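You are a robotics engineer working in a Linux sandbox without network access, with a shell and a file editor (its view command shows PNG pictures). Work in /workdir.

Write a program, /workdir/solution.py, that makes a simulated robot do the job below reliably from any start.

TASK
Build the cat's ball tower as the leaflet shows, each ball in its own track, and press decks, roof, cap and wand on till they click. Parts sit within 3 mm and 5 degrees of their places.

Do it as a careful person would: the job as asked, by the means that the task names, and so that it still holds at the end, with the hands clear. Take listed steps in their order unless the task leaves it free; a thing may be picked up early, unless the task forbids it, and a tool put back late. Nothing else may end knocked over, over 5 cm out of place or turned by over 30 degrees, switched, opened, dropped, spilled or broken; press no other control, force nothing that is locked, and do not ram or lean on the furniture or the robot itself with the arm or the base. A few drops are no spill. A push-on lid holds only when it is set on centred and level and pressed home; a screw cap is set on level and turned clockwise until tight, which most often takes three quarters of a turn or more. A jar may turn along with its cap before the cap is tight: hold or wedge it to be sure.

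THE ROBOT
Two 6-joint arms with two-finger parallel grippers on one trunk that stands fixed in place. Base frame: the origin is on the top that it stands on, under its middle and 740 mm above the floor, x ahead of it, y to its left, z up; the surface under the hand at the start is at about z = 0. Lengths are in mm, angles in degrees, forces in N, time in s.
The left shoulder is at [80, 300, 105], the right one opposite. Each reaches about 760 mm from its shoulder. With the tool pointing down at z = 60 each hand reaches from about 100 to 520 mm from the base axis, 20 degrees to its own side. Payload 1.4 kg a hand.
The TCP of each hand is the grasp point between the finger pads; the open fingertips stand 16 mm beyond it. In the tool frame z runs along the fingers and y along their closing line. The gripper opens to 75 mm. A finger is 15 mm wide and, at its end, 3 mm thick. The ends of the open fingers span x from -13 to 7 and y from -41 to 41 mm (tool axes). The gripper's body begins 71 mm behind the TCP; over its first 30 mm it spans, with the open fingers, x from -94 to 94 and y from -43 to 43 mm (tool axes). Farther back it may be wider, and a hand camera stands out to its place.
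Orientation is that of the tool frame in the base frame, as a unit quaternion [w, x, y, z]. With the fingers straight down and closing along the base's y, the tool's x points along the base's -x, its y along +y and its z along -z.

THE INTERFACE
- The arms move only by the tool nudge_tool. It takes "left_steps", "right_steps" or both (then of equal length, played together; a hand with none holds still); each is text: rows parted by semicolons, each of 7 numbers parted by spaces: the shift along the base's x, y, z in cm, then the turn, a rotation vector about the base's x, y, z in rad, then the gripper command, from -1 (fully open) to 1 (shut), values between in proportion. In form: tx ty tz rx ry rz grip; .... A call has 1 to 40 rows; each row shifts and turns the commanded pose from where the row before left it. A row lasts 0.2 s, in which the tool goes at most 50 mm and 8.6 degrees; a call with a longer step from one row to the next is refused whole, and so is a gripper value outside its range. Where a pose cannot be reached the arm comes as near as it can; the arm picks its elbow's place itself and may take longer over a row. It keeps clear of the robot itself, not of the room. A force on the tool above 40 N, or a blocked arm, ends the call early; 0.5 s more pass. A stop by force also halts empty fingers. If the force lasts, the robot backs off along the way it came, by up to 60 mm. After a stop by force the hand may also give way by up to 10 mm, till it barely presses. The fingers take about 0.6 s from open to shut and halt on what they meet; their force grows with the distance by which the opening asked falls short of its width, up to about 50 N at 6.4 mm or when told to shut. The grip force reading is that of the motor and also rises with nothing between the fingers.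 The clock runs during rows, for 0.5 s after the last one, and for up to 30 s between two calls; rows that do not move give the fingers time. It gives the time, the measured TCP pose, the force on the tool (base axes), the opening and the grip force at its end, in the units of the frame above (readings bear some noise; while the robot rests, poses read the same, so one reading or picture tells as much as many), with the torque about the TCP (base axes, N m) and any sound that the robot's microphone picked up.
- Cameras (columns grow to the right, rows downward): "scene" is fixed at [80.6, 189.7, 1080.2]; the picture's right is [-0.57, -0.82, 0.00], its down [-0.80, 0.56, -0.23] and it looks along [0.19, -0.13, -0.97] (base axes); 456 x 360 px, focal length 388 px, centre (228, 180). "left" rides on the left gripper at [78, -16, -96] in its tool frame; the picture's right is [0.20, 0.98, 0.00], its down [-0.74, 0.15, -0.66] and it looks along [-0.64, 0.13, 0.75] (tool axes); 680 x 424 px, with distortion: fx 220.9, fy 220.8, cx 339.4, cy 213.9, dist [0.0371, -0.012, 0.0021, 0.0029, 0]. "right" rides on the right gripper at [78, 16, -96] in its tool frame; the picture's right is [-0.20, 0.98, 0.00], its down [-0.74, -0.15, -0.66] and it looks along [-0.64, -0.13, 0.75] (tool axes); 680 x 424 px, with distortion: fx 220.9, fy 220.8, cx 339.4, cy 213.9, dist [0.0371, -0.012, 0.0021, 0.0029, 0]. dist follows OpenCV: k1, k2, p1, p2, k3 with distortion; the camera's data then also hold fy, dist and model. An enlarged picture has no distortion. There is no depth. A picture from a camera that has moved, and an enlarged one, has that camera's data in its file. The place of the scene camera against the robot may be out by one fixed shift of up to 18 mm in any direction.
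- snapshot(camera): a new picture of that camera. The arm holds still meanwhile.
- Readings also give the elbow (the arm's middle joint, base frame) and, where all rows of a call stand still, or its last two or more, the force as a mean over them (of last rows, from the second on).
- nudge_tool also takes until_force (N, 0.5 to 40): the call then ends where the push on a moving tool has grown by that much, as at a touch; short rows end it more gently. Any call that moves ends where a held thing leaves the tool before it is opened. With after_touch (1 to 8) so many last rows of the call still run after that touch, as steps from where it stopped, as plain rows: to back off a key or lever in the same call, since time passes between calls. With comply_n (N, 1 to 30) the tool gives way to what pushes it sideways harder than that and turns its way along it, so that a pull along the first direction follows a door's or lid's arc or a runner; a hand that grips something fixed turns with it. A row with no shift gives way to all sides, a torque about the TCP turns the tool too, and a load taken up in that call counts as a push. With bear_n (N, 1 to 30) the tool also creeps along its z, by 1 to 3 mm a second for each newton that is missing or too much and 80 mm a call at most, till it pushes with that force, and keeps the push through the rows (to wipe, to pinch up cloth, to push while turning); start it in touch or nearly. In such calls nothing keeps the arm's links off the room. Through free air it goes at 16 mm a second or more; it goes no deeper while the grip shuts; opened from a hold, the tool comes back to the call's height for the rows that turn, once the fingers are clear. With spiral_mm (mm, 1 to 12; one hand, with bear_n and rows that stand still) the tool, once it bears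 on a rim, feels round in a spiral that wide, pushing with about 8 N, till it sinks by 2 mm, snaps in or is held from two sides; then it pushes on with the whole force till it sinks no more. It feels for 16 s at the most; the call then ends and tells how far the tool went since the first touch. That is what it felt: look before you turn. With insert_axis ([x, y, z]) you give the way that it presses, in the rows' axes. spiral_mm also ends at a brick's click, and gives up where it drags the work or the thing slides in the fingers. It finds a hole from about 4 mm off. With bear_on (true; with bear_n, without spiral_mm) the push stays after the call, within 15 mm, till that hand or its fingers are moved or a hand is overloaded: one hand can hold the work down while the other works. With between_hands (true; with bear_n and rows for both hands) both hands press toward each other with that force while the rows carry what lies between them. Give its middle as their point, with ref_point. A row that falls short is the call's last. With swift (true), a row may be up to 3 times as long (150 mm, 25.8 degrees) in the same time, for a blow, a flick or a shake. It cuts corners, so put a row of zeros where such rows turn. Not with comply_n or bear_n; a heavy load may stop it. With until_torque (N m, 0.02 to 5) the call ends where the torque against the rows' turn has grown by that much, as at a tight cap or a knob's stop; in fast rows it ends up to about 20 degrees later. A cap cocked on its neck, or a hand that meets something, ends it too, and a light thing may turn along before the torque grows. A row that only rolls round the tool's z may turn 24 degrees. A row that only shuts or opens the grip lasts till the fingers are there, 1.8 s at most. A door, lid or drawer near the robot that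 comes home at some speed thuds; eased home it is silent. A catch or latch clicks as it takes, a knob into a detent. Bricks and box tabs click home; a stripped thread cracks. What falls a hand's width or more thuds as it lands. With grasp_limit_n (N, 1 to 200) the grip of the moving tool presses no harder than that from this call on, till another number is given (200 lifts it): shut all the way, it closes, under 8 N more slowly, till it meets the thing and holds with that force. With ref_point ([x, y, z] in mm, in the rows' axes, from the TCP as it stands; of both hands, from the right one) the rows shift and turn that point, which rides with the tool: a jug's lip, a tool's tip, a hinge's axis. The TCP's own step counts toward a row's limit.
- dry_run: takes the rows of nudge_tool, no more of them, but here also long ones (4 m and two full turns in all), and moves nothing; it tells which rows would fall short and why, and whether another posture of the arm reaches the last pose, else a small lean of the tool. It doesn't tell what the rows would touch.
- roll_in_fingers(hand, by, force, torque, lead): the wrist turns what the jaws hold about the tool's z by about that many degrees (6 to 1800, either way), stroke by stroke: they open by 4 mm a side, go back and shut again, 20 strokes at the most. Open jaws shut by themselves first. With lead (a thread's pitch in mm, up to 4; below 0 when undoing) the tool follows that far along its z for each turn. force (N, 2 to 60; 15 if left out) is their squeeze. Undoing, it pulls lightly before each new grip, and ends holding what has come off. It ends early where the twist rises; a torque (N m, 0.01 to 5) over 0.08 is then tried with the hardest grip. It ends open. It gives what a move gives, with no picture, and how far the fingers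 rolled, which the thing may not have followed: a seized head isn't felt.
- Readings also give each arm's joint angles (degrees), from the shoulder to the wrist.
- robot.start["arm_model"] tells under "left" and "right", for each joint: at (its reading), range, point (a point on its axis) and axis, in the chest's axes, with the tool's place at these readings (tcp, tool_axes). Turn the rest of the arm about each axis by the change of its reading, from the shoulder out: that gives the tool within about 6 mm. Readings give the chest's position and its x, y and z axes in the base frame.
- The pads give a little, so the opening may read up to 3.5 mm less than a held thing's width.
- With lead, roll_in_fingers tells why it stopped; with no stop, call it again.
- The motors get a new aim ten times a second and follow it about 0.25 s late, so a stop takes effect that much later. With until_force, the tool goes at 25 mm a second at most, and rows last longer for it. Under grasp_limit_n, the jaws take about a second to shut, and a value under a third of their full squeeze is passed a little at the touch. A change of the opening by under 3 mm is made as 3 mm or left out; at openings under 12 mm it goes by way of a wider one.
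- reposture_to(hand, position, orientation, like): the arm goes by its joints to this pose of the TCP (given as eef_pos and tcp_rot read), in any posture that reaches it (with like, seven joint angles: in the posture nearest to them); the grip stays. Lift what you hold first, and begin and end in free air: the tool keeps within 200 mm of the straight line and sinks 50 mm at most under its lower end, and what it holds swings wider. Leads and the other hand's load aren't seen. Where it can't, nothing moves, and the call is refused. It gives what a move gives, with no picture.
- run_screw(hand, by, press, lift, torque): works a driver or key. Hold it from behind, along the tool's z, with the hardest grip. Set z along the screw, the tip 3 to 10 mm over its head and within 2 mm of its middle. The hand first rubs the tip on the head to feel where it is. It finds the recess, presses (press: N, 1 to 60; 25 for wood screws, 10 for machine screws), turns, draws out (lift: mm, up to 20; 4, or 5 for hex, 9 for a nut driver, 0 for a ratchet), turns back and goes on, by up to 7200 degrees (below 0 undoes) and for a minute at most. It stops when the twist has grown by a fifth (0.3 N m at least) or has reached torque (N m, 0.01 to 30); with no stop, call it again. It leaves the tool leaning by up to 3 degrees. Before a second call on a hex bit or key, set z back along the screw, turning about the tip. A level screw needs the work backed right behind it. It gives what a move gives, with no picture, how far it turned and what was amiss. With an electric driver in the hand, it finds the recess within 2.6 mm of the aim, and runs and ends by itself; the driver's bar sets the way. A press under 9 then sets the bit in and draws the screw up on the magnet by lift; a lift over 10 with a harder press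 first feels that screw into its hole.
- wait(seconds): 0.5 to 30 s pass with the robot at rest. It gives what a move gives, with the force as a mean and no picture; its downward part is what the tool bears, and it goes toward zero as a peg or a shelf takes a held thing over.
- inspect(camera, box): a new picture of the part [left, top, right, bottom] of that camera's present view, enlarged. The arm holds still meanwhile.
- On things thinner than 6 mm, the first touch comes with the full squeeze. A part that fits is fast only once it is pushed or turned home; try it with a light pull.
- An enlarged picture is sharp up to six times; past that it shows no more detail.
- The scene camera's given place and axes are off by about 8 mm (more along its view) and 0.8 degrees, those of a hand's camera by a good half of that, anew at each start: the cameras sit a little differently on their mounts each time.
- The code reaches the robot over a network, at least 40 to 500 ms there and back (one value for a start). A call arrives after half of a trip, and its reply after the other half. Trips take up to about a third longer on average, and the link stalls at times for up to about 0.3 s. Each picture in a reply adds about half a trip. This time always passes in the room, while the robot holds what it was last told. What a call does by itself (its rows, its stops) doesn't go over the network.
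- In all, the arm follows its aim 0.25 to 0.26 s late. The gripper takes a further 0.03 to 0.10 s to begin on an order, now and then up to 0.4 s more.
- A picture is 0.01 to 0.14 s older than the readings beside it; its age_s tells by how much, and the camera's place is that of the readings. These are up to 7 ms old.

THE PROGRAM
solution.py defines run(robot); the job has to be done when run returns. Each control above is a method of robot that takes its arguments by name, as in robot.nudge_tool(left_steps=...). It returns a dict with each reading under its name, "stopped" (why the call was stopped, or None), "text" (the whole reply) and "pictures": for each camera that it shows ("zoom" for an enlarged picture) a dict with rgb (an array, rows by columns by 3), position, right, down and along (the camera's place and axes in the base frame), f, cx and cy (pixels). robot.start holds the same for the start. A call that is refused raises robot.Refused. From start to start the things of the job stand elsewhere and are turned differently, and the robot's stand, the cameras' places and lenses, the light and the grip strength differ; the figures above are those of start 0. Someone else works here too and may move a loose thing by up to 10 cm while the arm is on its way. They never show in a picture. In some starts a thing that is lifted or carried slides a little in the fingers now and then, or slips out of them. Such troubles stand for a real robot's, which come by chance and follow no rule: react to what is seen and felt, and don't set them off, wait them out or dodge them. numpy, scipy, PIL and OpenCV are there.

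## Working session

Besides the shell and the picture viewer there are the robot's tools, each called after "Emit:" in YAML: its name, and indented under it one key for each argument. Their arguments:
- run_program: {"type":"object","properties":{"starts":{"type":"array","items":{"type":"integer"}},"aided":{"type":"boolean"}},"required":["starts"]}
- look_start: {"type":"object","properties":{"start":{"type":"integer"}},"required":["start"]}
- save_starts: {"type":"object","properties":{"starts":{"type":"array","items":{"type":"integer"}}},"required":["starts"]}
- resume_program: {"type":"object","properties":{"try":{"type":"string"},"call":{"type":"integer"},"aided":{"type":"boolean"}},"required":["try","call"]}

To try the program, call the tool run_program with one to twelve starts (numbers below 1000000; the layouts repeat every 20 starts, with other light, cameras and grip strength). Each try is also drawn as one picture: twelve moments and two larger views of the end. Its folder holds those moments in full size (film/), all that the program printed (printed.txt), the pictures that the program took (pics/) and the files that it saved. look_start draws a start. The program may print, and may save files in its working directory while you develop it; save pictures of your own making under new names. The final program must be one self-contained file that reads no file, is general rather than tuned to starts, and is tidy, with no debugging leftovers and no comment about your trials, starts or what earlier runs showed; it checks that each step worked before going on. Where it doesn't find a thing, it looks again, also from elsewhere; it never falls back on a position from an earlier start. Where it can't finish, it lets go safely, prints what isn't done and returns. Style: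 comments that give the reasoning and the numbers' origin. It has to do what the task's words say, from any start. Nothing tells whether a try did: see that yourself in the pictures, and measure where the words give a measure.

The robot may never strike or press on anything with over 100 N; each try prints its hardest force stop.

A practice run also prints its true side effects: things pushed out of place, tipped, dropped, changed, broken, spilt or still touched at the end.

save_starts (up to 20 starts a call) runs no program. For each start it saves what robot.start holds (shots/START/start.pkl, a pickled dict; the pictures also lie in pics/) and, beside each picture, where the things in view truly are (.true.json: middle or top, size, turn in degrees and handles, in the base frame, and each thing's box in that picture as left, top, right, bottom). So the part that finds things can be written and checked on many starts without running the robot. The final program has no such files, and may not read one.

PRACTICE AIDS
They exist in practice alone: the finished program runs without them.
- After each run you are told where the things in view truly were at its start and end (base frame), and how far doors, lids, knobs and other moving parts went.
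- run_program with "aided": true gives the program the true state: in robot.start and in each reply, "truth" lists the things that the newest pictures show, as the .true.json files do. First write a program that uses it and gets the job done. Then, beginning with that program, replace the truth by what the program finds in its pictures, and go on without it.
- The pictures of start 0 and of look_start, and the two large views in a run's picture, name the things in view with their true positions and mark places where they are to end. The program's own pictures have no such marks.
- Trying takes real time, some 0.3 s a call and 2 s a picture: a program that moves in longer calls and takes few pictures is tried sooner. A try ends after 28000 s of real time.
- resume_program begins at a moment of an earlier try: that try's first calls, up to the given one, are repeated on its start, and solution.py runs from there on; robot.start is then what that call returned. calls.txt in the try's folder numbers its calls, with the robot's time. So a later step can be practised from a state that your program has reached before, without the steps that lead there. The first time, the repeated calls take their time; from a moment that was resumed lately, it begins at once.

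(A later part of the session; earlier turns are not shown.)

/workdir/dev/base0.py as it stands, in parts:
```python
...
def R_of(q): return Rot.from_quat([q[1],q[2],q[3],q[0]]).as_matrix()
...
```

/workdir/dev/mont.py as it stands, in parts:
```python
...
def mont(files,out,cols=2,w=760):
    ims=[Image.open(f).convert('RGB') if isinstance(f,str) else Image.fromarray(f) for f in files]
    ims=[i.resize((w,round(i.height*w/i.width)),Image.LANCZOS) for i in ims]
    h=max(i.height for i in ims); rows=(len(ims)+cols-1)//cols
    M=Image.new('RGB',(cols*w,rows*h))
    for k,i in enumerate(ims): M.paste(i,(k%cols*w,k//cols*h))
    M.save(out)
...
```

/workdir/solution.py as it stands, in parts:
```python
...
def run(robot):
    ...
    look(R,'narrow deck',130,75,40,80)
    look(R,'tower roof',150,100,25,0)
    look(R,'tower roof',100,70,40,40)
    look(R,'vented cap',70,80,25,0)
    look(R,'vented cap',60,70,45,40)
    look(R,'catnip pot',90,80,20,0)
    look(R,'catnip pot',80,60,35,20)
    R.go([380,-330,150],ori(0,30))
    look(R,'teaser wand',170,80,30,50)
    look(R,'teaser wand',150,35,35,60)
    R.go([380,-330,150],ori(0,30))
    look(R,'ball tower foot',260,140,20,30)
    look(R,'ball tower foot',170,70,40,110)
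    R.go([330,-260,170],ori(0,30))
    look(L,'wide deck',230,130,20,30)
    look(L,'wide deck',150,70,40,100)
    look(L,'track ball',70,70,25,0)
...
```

View /workdir/pics/a.png

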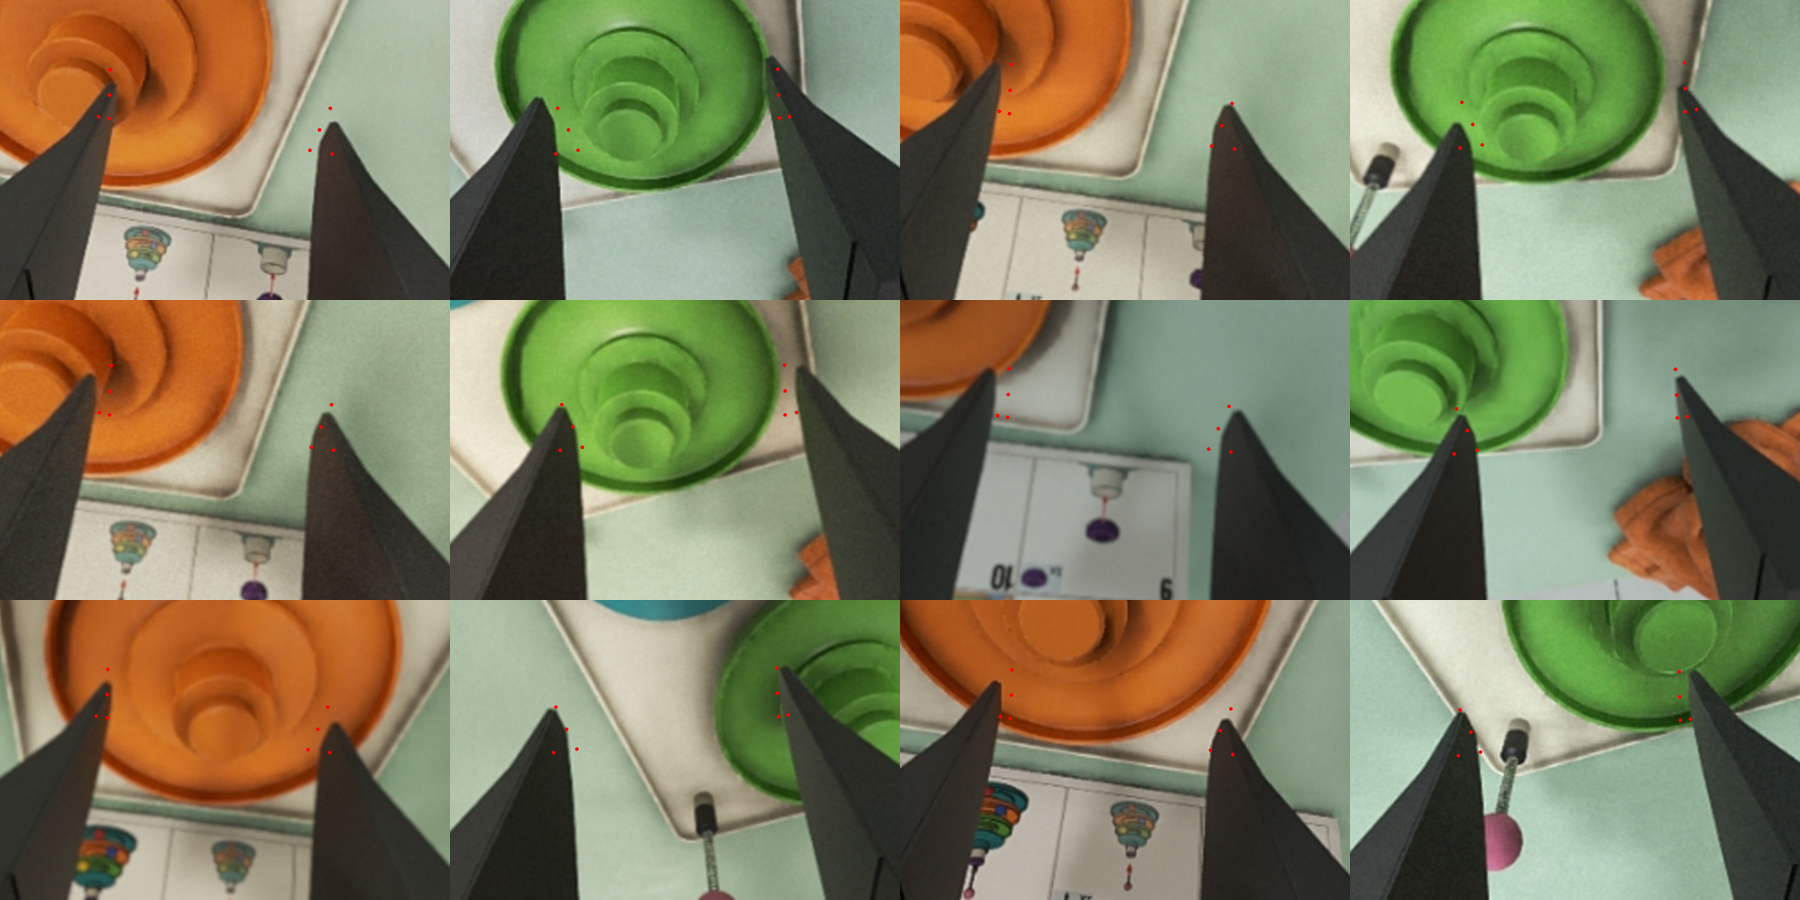

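```bash
cd /workdir; cat > dev/vis.py <<'E'
import cv2
import numpy as np
from scipy.spatial.transform import Rotation

UP = np.array([0.0, 0.0, 1.0])

def unit(v):
    return v / np.linalg.norm(v, axis=-1, keepdims=True)

def turn(rotvec):
    return Rotation.from_rotvec(rotvec).as_matrix()

def swing(a, b):
    """Rotation vector of the shortest turn from direction a to direction b."""
    c = np.cross(a, b)
    s = np.linalg.norm(c)
    return c * (np.arctan2(s, a @ b) / s) if s > 1e-9 else np.zeros(3)

# hue range (deg), least saturation
COLOURS = {
    'teal': (168, 208, 0.36), 'orange': (12, 38, 0.55), 'green': (80, 125, 0.40),
    'purple': (250, 305, 0.28), 'pink': (315, 352, 0.24), 'red': (350, 372, 0.50),
    'blue': (211, 240, 0.42), 'yellow': (40, 64, 0.48)}

class View:
    def __init__(self, pic, gains=(1, 1, 1)):
        self.rgb = pic['rgb'].astype(np.float32) * np.float32(gains)
        self.eye = np.array(pic['position'], float)
        self.axes = Rotation.from_matrix(np.array([pic['right'], pic['down'], pic['along']]).T).as_matrix()
        self.f = float(pic['f'])
        self.K = np.array([[self.f, 0, pic['cx']], [0, pic.get('fy', self.f), pic['cy']], [0, 0, 1.0]])
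        self.dist = np.array(pic.get('dist', np.zeros(5)), float)
        self.soft = cv2.GaussianBlur(self.rgb, (0, 0), 1.0)
        self.hsv = cv2.cvtColor(self.soft / 255, cv2.COLOR_RGB2HSV)
        self.h, self.w = self.rgb.shape[:2]

    def project(self, points):
        c = (np.atleast_2d(points) - self.eye) @ self.axes
        c[:, 2] = np.maximum(c[:, 2], 0.4 * np.hypot(c[:, 0], c[:, 1]) + 1e-3)
        return cv2.projectPoints(c, np.zeros(3), np.zeros(3), self.K, self.dist)[0].reshape(-1, 2) - 0.5

    def rays(self, pixels):
        xy = cv2.undistortPoints(np.float64(pixels).reshape(-1, 1, 2) + 0.5, self.K, self.dist).reshape(-1, 2)
        return unit(np.c_[xy, np.ones(len(xy))] @ self.axes.T)

    def mask(self, colour):
        hue, sat, val = cv2.split(self.hsv)
        if colour == 'dark':
            m = val < 0.42 * np.percentile(val, 90)
        else:
            low, high, least = COLOURS[colour]
            m = ((hue - low) % 360 < high - low) & (sat > least) & (sat * val > 0.055)
        return cv2.morphologyEx(m.astype(np.uint8), cv2.MORPH_OPEN, np.ones((3, 3), np.uint8))

    def outline(self, mask, most=700):
        contours = [c[:, 0] for c in cv2.findContours(mask, cv2.RETR_LIST, cv2.CHAIN_APPROX_NONE)[0] if len(c) > 30]
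        if not contours:
            return np.zeros((0, 2)), np.zeros((0, 2)), 1
        px = np.vstack(contours).astype(float)
        along = np.vstack([np.roll(c, -5, 0) - np.roll(c, 5, 0) for c in contours]) + 1e-6
        normal = unit(np.c_[-along[:, 1], along[:, 0]])
        inside = (px > 3).all(1) & (px < [self.w - 4, self.h - 4]).all(1)
        step = max(1, int(np.ceil(inside.sum() / most)))
        px, normal = px[inside][::step], normal[inside][::step]
        if not len(px):
            return px, normal, 1
        s = np.arange(-4, 4.01, 0.5)
        line = (px[:, None] + s[:, None] * normal[:, None]).astype(np.float32)
        colours = cv2.remap(self.soft, line[..., 0], line[..., 1], cv2.INTER_LINEAR, borderMode=cv2.BORDER_REPLICATE)
        slope = np.linalg.norm(colours[:, 2:] - colours[:, :-2], axis=2)
        weight = np.maximum(slope - 0.6 * slope.max(1, keepdims=True), 0) + 1e-6
        return px + normal * ((weight @ s[1:-1]) / weight.sum(1))[:, None], normal, step

PHI = np.radians(np.arange(0, 360, 2.0))

def outline_gap(shape, eye, rays):
    """Signed gap between rays and a solid of revolution about z."""
    a = unit(np.cross(UP, rays) + [1e-9, 0, 0])
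    b = np.cross(rays, a)
    nz = np.outer(b[:, 2], np.sin(PHI))
    nr = np.sqrt(1 - nz ** 2)
    reach = np.outer(a @ eye, np.cos(PHI)) + np.outer(b @ eye, np.sin(PHI))
    rows = np.arange(len(rays))
    gap, phi, ring = np.full(len(rays), np.inf), np.zeros(len(rays)), np.zeros((len(rays), 2))
    for piece in shape:
        piece = np.array(piece, float)
        support = np.array([r * nr + z * nz for r, z in piece])
        g = reach - support.max(0)
        j = g.argmax(1)
        nearer = g[rows, j] < gap
        gap[nearer], phi[nearer] = g[rows, j][nearer], PHI[j][nearer]
        ring[nearer] = piece[support[:, rows, j].argmax(0)][nearer]
    n = np.cos(phi)[:, None] * a + np.sin(phi)[:, None] * b
    touch = np.c_[ring[:, :1] * unit(n[:, :2] + 1e-9), ring[:, 1]]
    depth = ((touch - eye) * rays).sum(1)
    return gap, n, eye + depth[:, None] * rays

def ring_points(piece, p, axis):
    t = np.linspace(0, 2 * np.pi, 60, endpoint=False)
    pts = np.vstack([np.c_[r * np.cos(t), r * np.sin(t), np.full(len(t), z)] for r, z in piece])
    return p + pts @ turn(swing(UP, axis)).T

def draw(view, shape, p, axis):
    m = np.zeros((view.h, view.w), np.uint8)
    for piece in shape:
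        px = np.clip(view.project(ring_points(piece, p, axis)), -5000, 5000)
        cv2.fillConvexPoly(m, cv2.convexHull(np.round(px).astype(np.int32)), 1)
    return m

def fit_outline(view, shape, mask, p, axis, slack=15.0, lean=0.08):
    px, normal, step = view.outline(mask)
    if len(px) < 12:
        return None
    rays = view.rays(px)
    outward = view.rays(px + normal) - rays
    p0, axis0 = p.copy(), axis.copy()
    prior = np.diag(1 / np.array([slack] * 3 + [lean] * 2) ** 2)
    fine = max(0.25, 0.9 * np.linalg.norm(p - view.eye) / view.f)
    for scale in np.r_[np.geomspace(max(slack * 0.7, fine), fine, 12), [fine] * 3]:
        R = turn(swing(UP, axis))
        gap, n, touch = outline_gap(shape, (view.eye - p) @ R, rays @ R)
        n, touch = n @ R.T, touch @ R.T
        agree = (n * unit(outward)).sum(1) > 0.8
        weight = agree * np.maximum(0, 1 - (gap / (3 * scale)) ** 2) ** 2
        J = np.c_[n, np.cross(touch, n)[:, :2]]
        W = weight * (40 / max(weight.sum(), 40)) / scale ** 2
        info = J.T @ (W[:, None] * J)
        off = np.r_[p - p0, swing(axis0, axis)[:2]]
        move = np.linalg.solve(info + prior, J.T @ (W * gap) - prior @ off)
        p, axis = p + move[:3], turn([move[3], move[4], 0]) @ axis
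    good = agree & (abs(gap) < 2 * fine)
    edge = np.vstack([c[:, 0] for c in cv2.findContours(draw(view, shape, p, axis), cv2.RETR_LIST, cv2.CHAIN_APPROX_NONE)[0]] or [np.zeros((1, 2))])
    length = ((edge > 3).all(1) & (edge < [view.w - 4, view.h - 4]).all(1)).sum()
    return dict(p=p, axis=axis, info=info, share=good.sum() * step / max(length, 50), px=px, good=good, rms=np.sqrt(np.mean(gap[good]**2)) if good.any() else 9)
E
cat > dev/shape1.py <<'E'
import sys,pickle; sys.path.insert(0,'/workdir/dev')
from vis import *; from mont import mont
from scipy.optimize import least_squares
np.set_printoptions(precision=2,suppress=True,linewidth=200)
T,log=pickle.load(open('/workdir/runs/005_start7/log.pkl','rb'))
def deck(R,top): return lambda h,c,hr,hz,pr,pc: [[(R,0),(R,h-c),(R-c,h)],[(hr,5),(hr,hz-1),(hr-1,hz)],[(pr,hz),(pr,top-pc),(pr-pc,top)]]
M={'narrow deck':('green',4,deck(80.5,58),[18,1,26,44,16,1]),'wide deck':('orange',4,deck(95.5,58),[18,1,26,44,16,1]),
'ball tower foot':('teal',0,deck(110.5,60),[20,1,26,46,16,1]),
'tower roof':('teal',4,lambda h,cr,c:[[(65,0),(65,h),(26,18)],[(cr,15),(cr,40-c),(cr-c,40)]],[2,26,1]),
'vented cap':('purple',4,lambda z0,z1,c,br:[[(16,0),(16,z0)],[(21,z0),(21,z1-c),(21-c,z1)],[(br,z1),(br,23)]],[8,17,1,8]),
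'catnip pot':('dark',4,lambda r:[[(r,48)]],[17.5])}
ims=[]
for name,(col,z0,mk,x0) in M.items():
    V=[View(l[4]) for l in log if l[0]==name]; P=[(np.r_[T[name][:2],z0].astype(float),UP.copy()) for v in V]
    x=np.array(x0,float)
    for it in range(6):
        F=[fit_outline(v,mk(*x),v.mask(col),p,a,15 if it==0 else 5) for v,(p,a) in zip(V,P)]; P=[(f['p'],f['axis']) for f in F]
        def res(y):
            o=[(y[:len(x)]-x0)*.2]
            for i,(v,f) in enumerate(zip(V,F)):
                d=y[len(x)+5*i:][:5]; R=turn([d[3]/100,d[4]/100,0])@turn(swing(UP,f['axis']))
                g=outline_gap(mk(*y[:len(x)]),(v.eye-f['p']-d[:3])@R,v.rays(f['px'])@R)[0]
                g0=outline_gap(mk(*x),(v.eye-f['p'])@turn(swing(UP,f['axis'])),v.rays(f['px'])@turn(swing(UP,f['axis'])))[0]
                o.append(g[abs(g0)<3/(1+it)])
            return np.concatenate(o)
        x=least_squares(res,np.r_[x,np.zeros(5*len(V))],loss='soft_l1',f_scale=.3,max_nfev=6).x[:len(x)]
    print(name,x)
    for v,f in zip(V,F):
        print('   ',f['p']-np.r_[T[name][:2],z0],np.degrees(swing(UP,f['axis'])),round(f['share'],2),round(f['rms'],2))
        im=v.rgb.clip(0,255).astype(np.uint8).copy()
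        for q,g in zip(f['px'],f['good']): cv2.circle(im,tuple(np.round(q).astype(int)),1,(255,255,0) if g else (255,0,0),-1)
        ims.append(im)
    pickle.dump([(f['p'],f['axis']) for f in F],open(f'/workdir/dev/pose_{name}.pkl','wb'))
mont(ims,'/workdir/pics/a.png',4,450)
E
time python3 dev/shape1.py
```

```text
narrow deck [18.77  2.18 26.18 45.73 17.05  2.37]
    [10.2   7.63  2.76] [ 1.76  2.41 -0.  ] 0.9 0.47
    [7.87 7.21 6.75] [ 1.   0.1 -0. ] 0.78 0.16
wide deck [18.18  1.61 26.63 45.3  16.96  2.4 ]
    [-4.32  4.54 -9.19] [-0.97  5.28  0.  ] 0.95 0.31
    [  2.46   2.66 -16.41] [-0.31  4.87  0.  ] 0.75 0.21
ball tower foot [18.17  2.03 26.   46.   12.94  4.06]
    [-2.16 14.89  3.9 ] [ 1.69  0.61 -0.  ] 1.0 0.31
    [-0.73 13.63  9.5 ] [ 1.55  1.11 -0.  ] 0.82 0.25
tower roof [ 3.46 26.33  2.67]
    [8.35 3.23 6.09] [ 1.14 -0.07  0.  ] 1.0 0.11
    [7.7  2.89 7.29] [ 0.88 -0.    0.  ] 0.98 0.15
vented cap [ 8.1   9.11 -0.    3.15]
    [ 5.76 10.21  7.65] [ 0.75  5.1  -0.  ] 0.89 0.14
    [-1.24  7.61 13.2 ] [ 2.38 -6.88  0.  ] 0.47 0.11
catnip pot [3.37]
    [-10.76   8.07  15.72] [ 3.67 -4.44  0.  ] 0.47 0.15
    [-5.82  6.56 13.79] [-6.76 28.6   0.  ] 0.5 0.03
real	0m20.008s
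user	0m26.402s
sys	0m0.815s
```

View /workdir/pics/a.png

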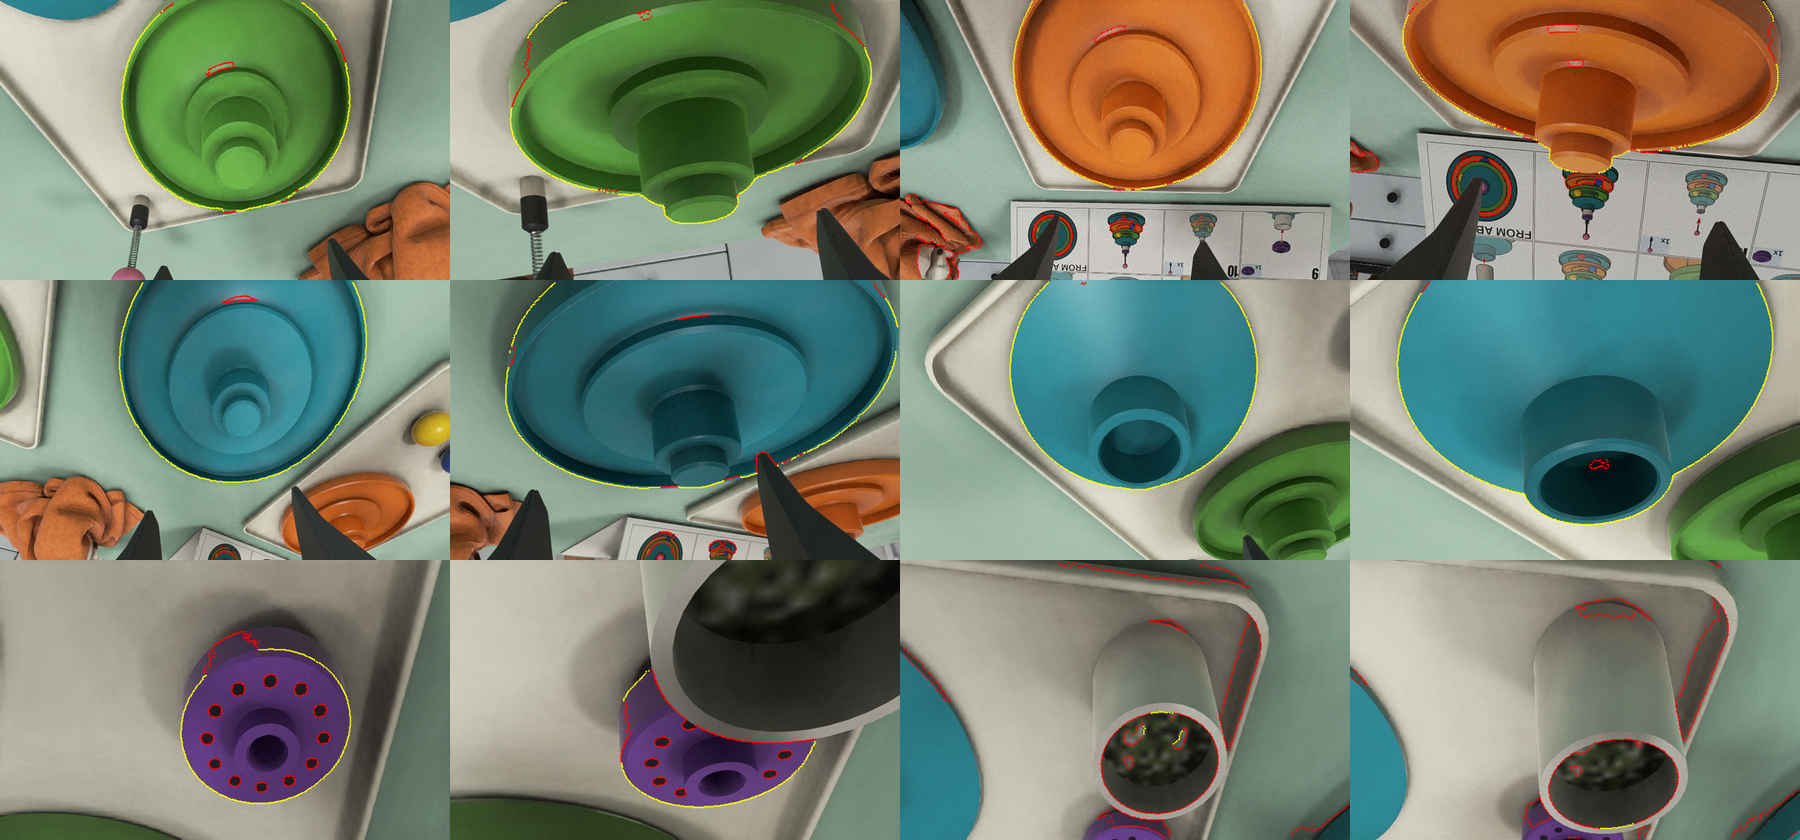

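```bash
cd /workdir; sed -i 's/contours = \[c\[:, 0\] for c in cv2.findContours(mask, cv2.RETR_LIST/contours = [c[:, 0] for c in cv2.findContours(mask, cv2.RETR_EXTERNAL/' dev/vis.py
cat >> dev/vis.py <<'E'

class Solid:
    """A solid of revolution, from the corners (r, z) of its cross-section."""
    CELL = 0.25

    def __init__(self, corners, ball=None):
        self.corners = np.array(corners, float)
        self.ball = ball
        self.radius, self.height = self.corners.max(0)
        grid = np.zeros((int(self.height / self.CELL) + 9, int(self.radius / self.CELL) + 5), np.uint8)
        cv2.fillPoly(grid, [np.round(self.corners / self.CELL + [0, 4]).astype(np.int32)], 1)
        self.grid = cv2.erode(grid, np.ones((3, 3), np.uint8))

    def hides(self, points, eye):
        """Which points does the solid hide from the eye? Both in its own frame."""
        way = unit(eye - points)
        steps = np.arange(1.0, 2 * self.radius + self.height + 100, 1.5)
        q = points[:, None] + steps[:, None] * way[:, None]
        row = np.clip(q[..., 2] / self.CELL + 4.5, 0, self.grid.shape[0] - 1).astype(int)
        col = np.minimum(np.hypot(q[..., 0], q[..., 1]) / self.CELL + 0.5, self.grid.shape[1] - 1).astype(int)
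        return self.grid[row, col].any(1)

    def edges(self, eye, spacing):
        """Points and tangents of its creases and side outlines, in its own frame."""
        points, tangents = [], []
        bearing, away = np.arctan2(eye[1], eye[0]), np.hypot(eye[0], eye[1])
        for (r, z), (r2, z2) in zip(self.corners, np.roll(self.corners, -1, 0)):
            if r > 1:
                t = bearing + np.linspace(0, 2 * np.pi, int(np.clip(2 * np.pi * r / spacing, 16, 120)), endpoint=False)
                points.append(np.c_[r * np.cos(t), r * np.sin(t), np.full(len(t), z)])
                tangents.append(np.c_[-np.sin(t), np.cos(t), 0 * t])
            if 1 < r == r2 < away and z2 - z > 3:
                zs = np.linspace(z + 1, z2 - 1, int(np.clip((z2 - z) / spacing, 2, 30)))
                for t in bearing + np.array([-1, 1]) * np.arccos(r / away):
                    points.append(np.c_[0 * zs + r * np.cos(t), 0 * zs + r * np.sin(t), zs])
                    tangents.append(np.tile(UP, (len(zs), 1)))
        if self.ball:
            r, z = self.ball
            sight = z * UP - eye
            a = unit(np.cross(UP, sight))
            b = np.cross(unit(sight), a)
            k = r / np.linalg.norm(sight)
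            t = np.linspace(0, 2 * np.pi, 60, endpoint=False)[:, None]
            points.append(z * UP - k * k * sight + r * np.sqrt(1 - k * k) * (np.cos(t) * a + np.sin(t) * b))
            tangents.append(np.cos(t) * b - np.sin(t) * a)
        return np.vstack(points), np.vstack(tangents)

def edge_peaks(view, px, normal, reach):
    """Along each normal: offsets (px) of the colour steps and how clear each is (0 to 1)."""
    s = np.arange(-reach - 1.5, reach + 1.6, 0.5)
    side = np.c_[-normal[:, 1], normal[:, 0]]
    colours = 0
    for k in (-2, 0, 2):
        line = ((px + k * side)[:, None] + s[:, None] * normal[:, None]).astype(np.float32)
        colours = colours + cv2.remap(view.soft, line[..., 0], line[..., 1], cv2.INTER_LINEAR, borderMode=cv2.BORDER_REPLICATE) / 3
    slope = np.linalg.norm(colours[:, 2:] - colours[:, :-2], axis=2)
    before, here, after = slope[:, :-2], slope[:, 1:-1], slope[:, 2:]
    peak = (here > before) & (here >= after)
    offset = s[2:-2] + 0.25 * np.clip((before - after) / np.minimum(before + after - 2 * here, -1e-6), -1, 1)
    contrast = here / (np.linalg.norm(colours[:, 2:-2], axis=2) + 40)
    return offset, peak * np.clip((contrast - 0.008) / 0.05, 0, 1)

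def visible_edges(view, solid, p, axis, others=()):
    R = turn(swing(UP, axis))
    eye = (view.eye - p) @ R
    points, tangents = solid.edges(eye, 6 * np.linalg.norm(eye) / view.f)
    px = view.project(p + points @ R.T)
    keep = (px > 4).all(1) & (px < [view.w - 5, view.h - 5]).all(1)
    keep[keep] = ~solid.hides(points[keep], eye)
    points, tangents = p + points[keep] @ R.T, tangents[keep] @ R.T
    for other, p2, axis2 in others:
        R2 = turn(swing(UP, axis2))
        keep = ~other.hides((points - p2) @ R2, (view.eye - p2) @ R2)
        points, tangents = points[keep], tangents[keep]
    return points, tangents

def fit_edges(view, solid, p, axis, others=(), slack=4.0, lean=0.06, start=2.0):
    p0, axis0 = p.copy(), axis.copy()
    prior = np.diag(1 / np.array([slack] * 3 + [lean] * 2) ** 2)
    wide = np.clip(start * view.f / np.linalg.norm(p - view.eye), 2, 12)
    for widths in (np.geomspace(wide, wide / 2, 5), np.geomspace(wide / 2, 1.0, 6), [1.0] * 5):
        points, tangents = visible_edges(view, solid, p, axis, others)
        if len(points) < 15:
            return None
        px = view.project(points)
        along = unit(view.project(points + 0.2 * tangents) - px + 1e-9)
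        normal = np.c_[-along[:, 1], along[:, 0]]
        n = np.stack([((view.project(points + 0.1 * e) - px) * normal).sum(1) / 0.1 for e in np.eye(3)], 1)
        J = np.c_[n, np.cross(points - p, n)[:, :2]]
        offset, clear = edge_peaks(view, px, normal, 3 * widths[0])
        off = np.r_[p - p0, swing(axis0, axis)[:2]]
        move = np.zeros(5)
        for width in widths:
            w = clear * np.exp(-0.5 * ((offset - (J @ move)[:, None]) / width) ** 2)
            w /= w.sum(1, keepdims=True) + 0.3
            weight = w.sum(1)
            k = 40 / max(weight.sum(), 40) / (0.6 * width) ** 2
            info = k * J.T @ (weight[:, None] * J)
            move = np.linalg.solve(info + prior, k * J.T @ (w * offset).sum(1) - prior @ off)
        p, axis = p + move[:3], turn([move[3], move[4], 0]) @ axis
    return dict(p=p, axis=axis, info=info, share=np.mean(weight > 0.3), px=px, good=weight > 0.3, points=points, normal=normal, n=n,
                res=(w * offset).sum(1) / (weight + 1e-6) - J @ move, weight=weight)
E
cat > dev/shape2.py <<'E'
import sys,pickle; sys.path.insert(0,'/workdir/dev')
from vis import *; from mont import mont
np.set_printoptions(precision=2,suppress=True,linewidth=200)
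T,log=pickle.load(open('/workdir/runs/005_start7/log.pkl','rb'))
def deck(R,top,pl): return (lambda h,c,w,fl,plr,plz,hr,hz,pr,pc:[(0,0),(R,0),(R,h-c),(R-c,h),(R-w+c,h),(R-w,h-c),(R-w,fl),(plr,fl),(plr,plz-c),(plr-c,plz),(hr,plz),(hr,hz-1.5),(hr-1.5,hz),(pr,hz),(pr,top-pc),(pr-pc,top),(0,top)]),[18,.7,3.5,4,pl,11,26.5,top-13,17,2]
M={'narrow deck':(4,*deck(80.5,58,37)),'wide deck':(4,*deck(95.5,58,52)),'ball tower foot':(0,*deck(110.5,60,67)),
'tower roof':(4,lambda h,cr,cz,c,ir,ic,fl:[(0,0),(65,0),(65,h),(cr,cz),(cr,40-c),(cr-c,40),(ir+ic,40),(ir,40-ic),(ir,fl),(0,fl)],[3,26,18,1,21,1,20]),
'vented cap':(4,lambda z0,z1,c,br,hr:[(0,0),(16,0),(16,z0),(21,z0),(21,z1-c),(21-c,z1),(br,z1),(br,23),(hr,23),(hr,8),(0,8)],[7,17,1,7.5,4.5]),
'catnip pot':(4,lambda ir,fl:[(0,0),(20.5,0),(20.5,48),(ir,48),(ir,fl),(0,fl)],[17.5,34])}
ims=[]
for name,(z0,mk,x0) in M.items():
    V=[View(l[4]) for l in log if l[0]==name]; P=pickle.load(open(f'/workdir/dev/pose_{name}.pkl','rb'))
    if 'cap' in name or 'pot' in name:
        if 'cap' in name: P=[(f['p'],f['axis']) for v in V for f in [fit_outline(v,[[(20,17)]],v.mask('purple'),np.r_[T[name][:2],z0]+[6.,6,6],UP,8,.01)]]
        else: P=[(f['p'],f['axis']) for v in V for f in [fit_outline(v,[[(17.5,48)]],v.mask('dark'),np.r_[T[name][:2],z0]+[4.,4,4],UP,15,.03)]]
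    x=np.array(x0,float)
    for it in range(10):
        S=Solid(mk(*x)); F=[fit_edges(v,S,p,a,start=2 if it<3 else 1) for v,(p,a) in zip(V,P)]; P=[(f['p'],f['axis']) for f in F]
        A=[];B=[]
        C=np.array(mk(*x),float); dC=[np.array(mk(*(x+e)),float)-C for e in np.eye(len(x))]
        for i,(v,f) in enumerate(zip(V,F)):
            pts,tg=visible_edges(v,S,f['p'],f['axis']); px=v.project(pts); al=unit(v.project(pts+.2*tg)-px); nm=np.c_[-al[:,1],al[:,0]]
            n=np.stack([((v.project(pts+.1*e)-px)*nm).sum(1)/.1 for e in np.eye(3)],1)
            R=turn(swing(UP,f['axis'])); q=(pts-f['p'])@R; rz=np.c_[np.hypot(q[:,0],q[:,1]),q[:,2]]
            k=np.linalg.norm((rz[:,None]-C)*[20,1],axis=2).argmin(1); nl=n@R; nr=(nl[:,:2]*unit(q[:,:2])).sum(1)
            Js=np.stack([d[k,0]*nr+d[k,1]*nl[:,2] for d in dC],1); Jp=np.zeros((len(pts),5*len(V))); Jp[:,5*i:5*i+5]=np.c_[n,np.cross(pts-f['p'],n)[:,:2]]
            wd=max(1,4*.75**it); o,c=edge_peaks(v,px,nm,3*wd); w=c*np.exp(-.5*(o/wd)**2); w/=w.sum(1,keepdims=True)+.3; W=np.sqrt(w.sum(1))
            A.append(np.c_[Js,Jp]*W[:,None]); B.append((w*o).sum(1)/(W+1e-6))
        A=np.vstack(A);B=np.concatenate(B); x=x+np.linalg.solve(A.T@A+np.eye(A.shape[1])*5,A.T@B)[:len(x)]
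    print(name,x)
    for v,f in zip(V,F):
        print('   ',f['p']-np.r_[T[name][:2],z0],np.degrees(swing(UP,f['axis'])),round(f['share'],2))
        im=cv2.resize(v.rgb.clip(0,255).astype(np.uint8),None,fx=2,fy=2,interpolation=cv2.INTER_CUBIC)
        for q,g in zip(f['px'],f['good']): cv2.circle(im,tuple(np.round(q*2+.5).astype(int)),2,(255,255,0) if g else (255,0,0),-1)
        ims.append(im)
mont([ims[i] for i in (1,3,5,6,7,8,9,10,11)],'/workdir/pics/a.png',3,640)
E
time python3 dev/shape2.py
```

```text
narrow deck [16.68 -0.02  3.05  5.56 38.72 11.57 26.1  46.15 17.1   2.07]
    [8.78 8.07 2.91] [ 1.3  -0.56  0.  ] 0.88
    [7.6  7.23 6.86] [ 0.95 -0.62  0.  ] 0.88
wide deck [16.8  -0.01  3.07  5.63 53.68 11.62 26.17 46.12 16.97  2.02]
    [-4.54  4.51 -9.38] [-0.91  4.43  0.  ] 0.91
    [  1.89   2.75 -16.46] [-0.37  4.3   0.  ] 0.85
ball tower foot [18.65 -0.    2.98  7.52 68.7  13.65 25.99 48.11 16.97  2.03]
    [-1.58 15.19  2.63] [ 1.95  1.   -0.  ] 0.89
    [-1.01 13.57  7.3 ] [ 1.98  0.72 -0.  ] 0.9
tower roof [ 3.88 26.05 16.01  1.   20.51  1.   17.01]
    [8.14 3.34 5.31] [ 0.9  -0.73  0.  ] 0.89
    [7.24 3.04 6.64] [ 0.67 -0.68  0.  ] 0.94
vented cap [ 6.82 16.94  0.97  8.    5.1 ]
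    [ 5.06 10.22  3.63] [ 1.75  0.15 -0.  ] 0.82
    [4.69 9.1  6.63] [ 1.45 -0.55  0.  ] 0.63
catnip pot [17.82 33.61]
    [ 6.53 11.19  0.7 ] [ 1.56  0.2  -0.  ] 0.93
    [ 6.96 10.54  2.9 ] [ 1.61  0.06 -0.  ] 0.92
real	0m6.720s
user	0m6.623s
sys	0m0.271s
```

View /workdir/pics/a.png

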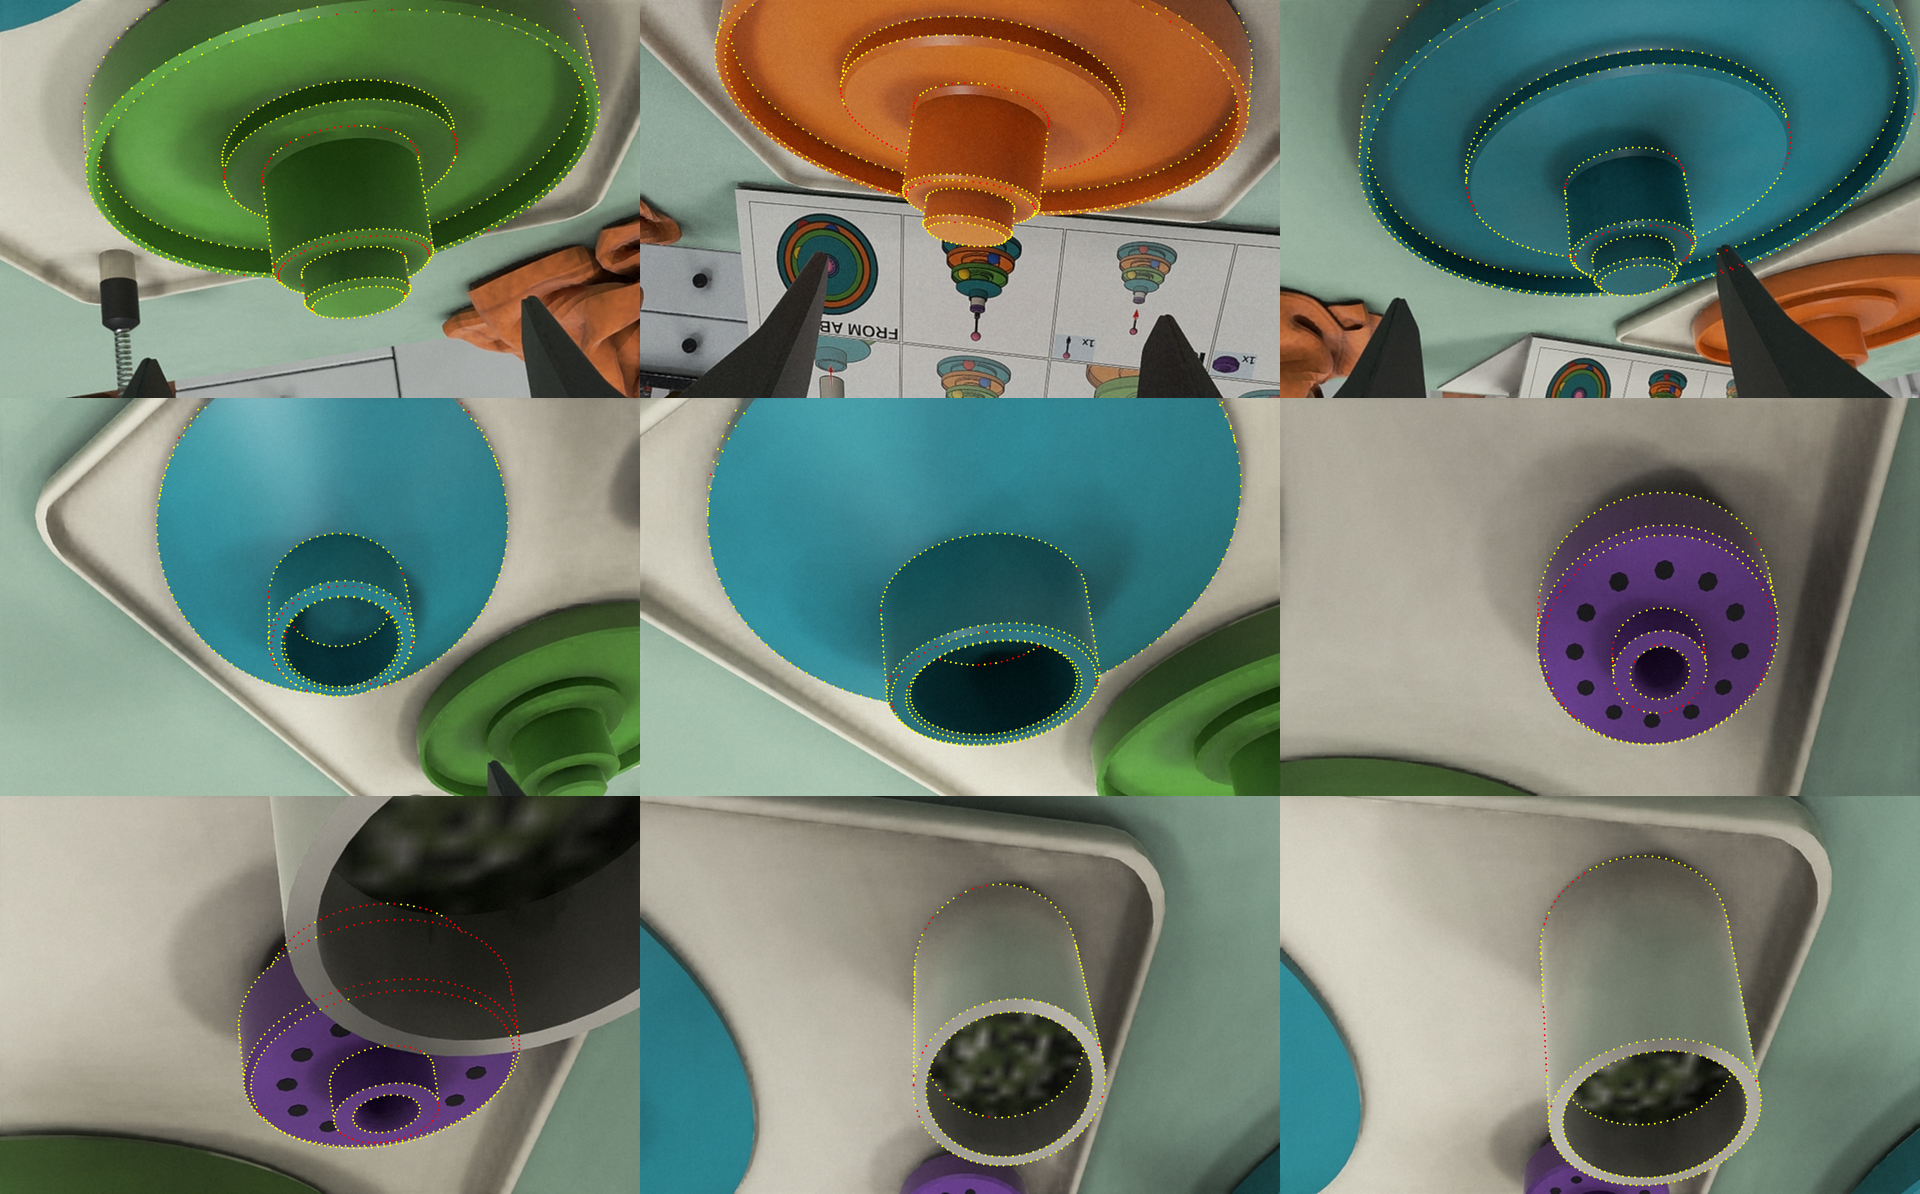

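```bash
cd /workdir; python3 - <<'E'
import re
s=open('dev/shape2.py').read()
s=re.sub(r"def deck.*\n","def deck(R,top,pl): return (lambda h,w,fl,plr,plz,c,hr,hz,hc,pr,pc:[(0,0),(R,0),(R,h),(R-w,h),(R-w,fl),(plr,fl),(plr,plz-c),(plr-c,plz),(hr,plz),(hr,hz-hc),(hr-hc,hz),(pr,hz),(pr,top-pc),(pr-pc,top),(0,top)]),[top-41,3,top-52.5,pl,top-45,1.5,26,top-12,1,17,2]\n",s)
s=s.replace('58,37)','58,38.7)').replace('58,52)','58,53.7)').replace('60,67)','60,68.7)')
s=s.replace("'catnip pot':(4,lambda ir,fl:[(0,0),(20.5,0),(20.5,48),(ir,48),(ir,fl),(0,fl)],[17.5,34])}","'catnip pot':(4,lambda r,ir,fl:[(0,0),(r,0),(r,48),(ir,48),(ir,fl),(0,fl)],[20.3,17.5,34])}")
s=s.replace("mont([ims","0 and mont([ims")
open('dev/shape2.py','w').write(s)
E
python3 dev/shape2.py | grep -v '^   '
cat > dev/shape3.py <<'E'
import sys,pickle; sys.path.insert(0,'/workdir/dev')
from vis import *; from mont import mont
np.set_printoptions(precision=2,suppress=True,linewidth=200)
T,log=pickle.load(open('/workdir/runs/005_start7/log.pkl','rb'))
t=np.linspace(-np.pi/2,np.pi/2,19); sph=[[(14*np.cos(a),14*np.sin(a)) for a in t]]
ims=[]
for l in log:
    if 'wand' not in l[0]: continue
    v=View(l[4]); f=fit_outline(v,sph,v.mask('pink'),T['teaser wand']+[8,5,45.],UP,15,.001); print(f['p'],f['share'])
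    ax=turn(np.radians([1,-.6,0]))@UP; a=unit(np.cross(ax,f['p']-v.eye))
    xs=np.arange(-20,20,.1); zs=np.arange(115,-10,-.1)
    P=f['p']+(zs[:,None,None]-94)*ax+xs[None,:,None]*a
    px=v.project(P.reshape(-1,3)).reshape(len(zs),len(xs),2).astype(np.float32)
    im=cv2.remap(v.rgb,px[...,0],px[...,1],cv2.INTER_CUBIC).clip(0,255).astype(np.uint8)
    for z in range(0,110,5): cv2.line(im,(0,(115-z)*10),(40,(115-z)*10),(255,0,0)); cv2.putText(im,str(z),(42,(115-z)*10+5),0,.6,(255,0,0))
    for x in range(-15,16,5): cv2.line(im,(200+x*10,1200),(200+x*10,1250),(255,0,0))
    ims.append(im); print('elev',np.degrees(np.arcsin(unit(v.eye-f['p']+70*UP)[2])))
mont(ims,'/workdir/pics/a.png',2,320)
E
python3 dev/shape3.py
```

```text
narrow deck [16.7   3.04  5.56 38.74 11.59 -0.01 26.17 44.92 -0.03 16.95  2.01]
wide deck [16.86  3.07  5.73 53.76 13.78  2.02 26.16 45.04 -0.01 16.81  1.95]
ball tower foot [18.8   2.99  7.68 68.76 15.74  1.97 26.02 47.09 -0.   16.8   1.95]
tower roof [ 3.88 26.05 16.01  1.   20.51  1.   17.01]
vented cap [ 6.82 16.94  0.97  8.    5.1 ]
catnip pot [20.16 17.52 33.97]
[ 486.73 -401.23  102.34] 0.9541284403669725
elev 51.3947822042719
[ 486.31 -402.16  104.1 ] 0.7510204081632653
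elev 38.167746438044084
```

View /workdir/pics/a.png

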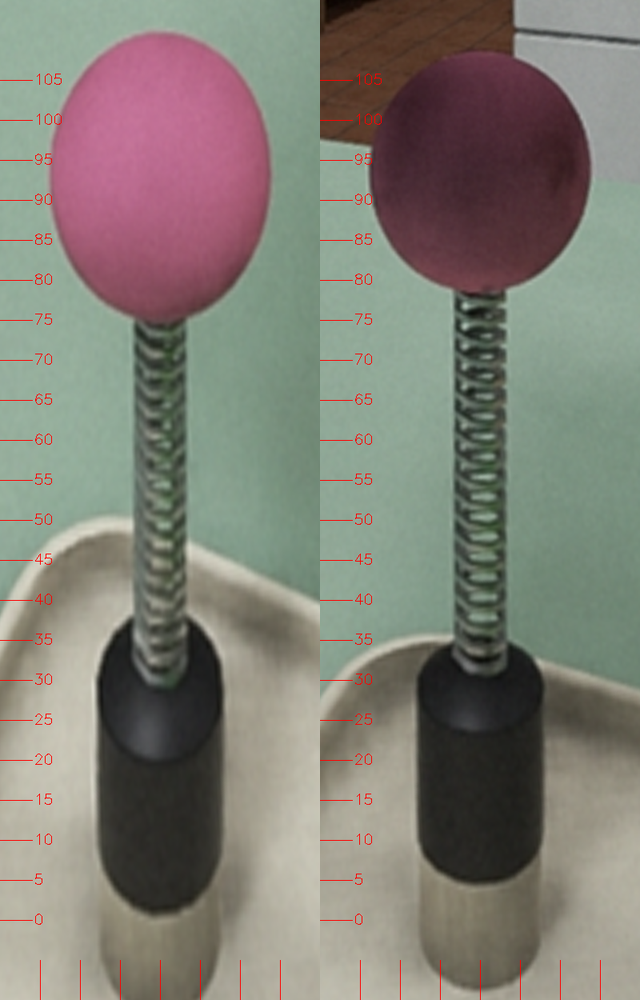

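```bash
cd /workdir
cat > dev/tips.py <<'E'
import sys,pickle; sys.path.insert(0,'/workdir/dev')
from vis import *; from base0 import R_of
np.set_printoptions(precision=2,suppress=True,linewidth=200)
def find_tip(view,guess,mm):
    # mm: pixels per mm at the tip
    hue,sat,val=cv2.split(view.hsv)
    dark=((val<0.4*np.percentile(val,90))&(sat*val<0.07)).astype(np.uint8)
    dark=cv2.morphologyEx(dark,cv2.MORPH_OPEN,np.ones((3,3),np.uint8))
    u,v=guess; l,r,t,b=[int(x) for x in (u-14*mm,u+14*mm,v-12*mm,v+20*mm)]
    n,lab,st,_=cv2.connectedComponentsWithStats(dark[t:b,l:r])
    k=np.bincount(lab[-1],minlength=n); k[0]=0; m=lab==k.argmax()
    ys,xs=np.nonzero(m); top=ys.min(); sel=ys<=top+2.5*mm
    return np.array([l+xs[sel].mean(),t+ys[sel].mean()])
O={}
for i in range(20):
    s=pickle.load(open(f'/workdir/shots/{i}/start.pkl','rb'))
    for h,sg in(('left',-1),('right',1)):
        v=View(s['pictures'][h]); R=R_of(s[h+'_tcp_rot']); t=v.eye-R@[78.3,16.5*sg,-96.7]; o=[]
        for y in(-38.5,38.5):
            d=v.rays(find_tip(v,v.project(t+R@[4,y*sg,15])[0],1.6))[0]@R; e=np.array([78.3,16.5*sg,-96.7]); P=e+d*(15-e[2])/d[2]; o+=[P[0],P[1]*sg]
        O.setdefault(h,[]).append(o)
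for h,o in O.items():
    o=np.array(o); print(h,o.mean(0),o.std(0)); print(' dx',o[:,0]-o[:,2]); print(' sep',o[:,3]-o[:,1])
E
python3 dev/tips.py
```

```text
left [  0.92 -40.54   0.76  41.36] [3.93 3.11 6.26 3.95]
 dx [  3.38   2.85   6.52   1.71   0.96   4.89   0.97   1.87  -0.79   3.54   3.55   3.95   2.73   0.94 -18.64  -2.23   3.7    0.92 -20.76   3.17]
 sep [80.79 81.8  86.42 86.23 88.43 83.9  79.81 78.97 86.52 76.34 80.9  85.12 85.85 84.81 75.77 84.18 76.28 76.03 81.06 78.66]
right [  1.5  -40.63   1.85  41.53] [4.   3.27 5.88 2.96]
 dx [-3.56 -7.71 -1.84 -1.28 -0.01  0.44  0.44  0.86  0.24 -2.32 -0.07 -2.16  0.13 -2.74 -0.5  -0.05 -0.55 -0.72 15.39 -0.95]
 sep [87.03 82.49 83.35 77.93 81.11 81.02 79.72 81.49 86.17 80.84 83.36 79.83 83.57 85.12 79.27 82.42 83.67 76.97 90.62 77.1 ]
```

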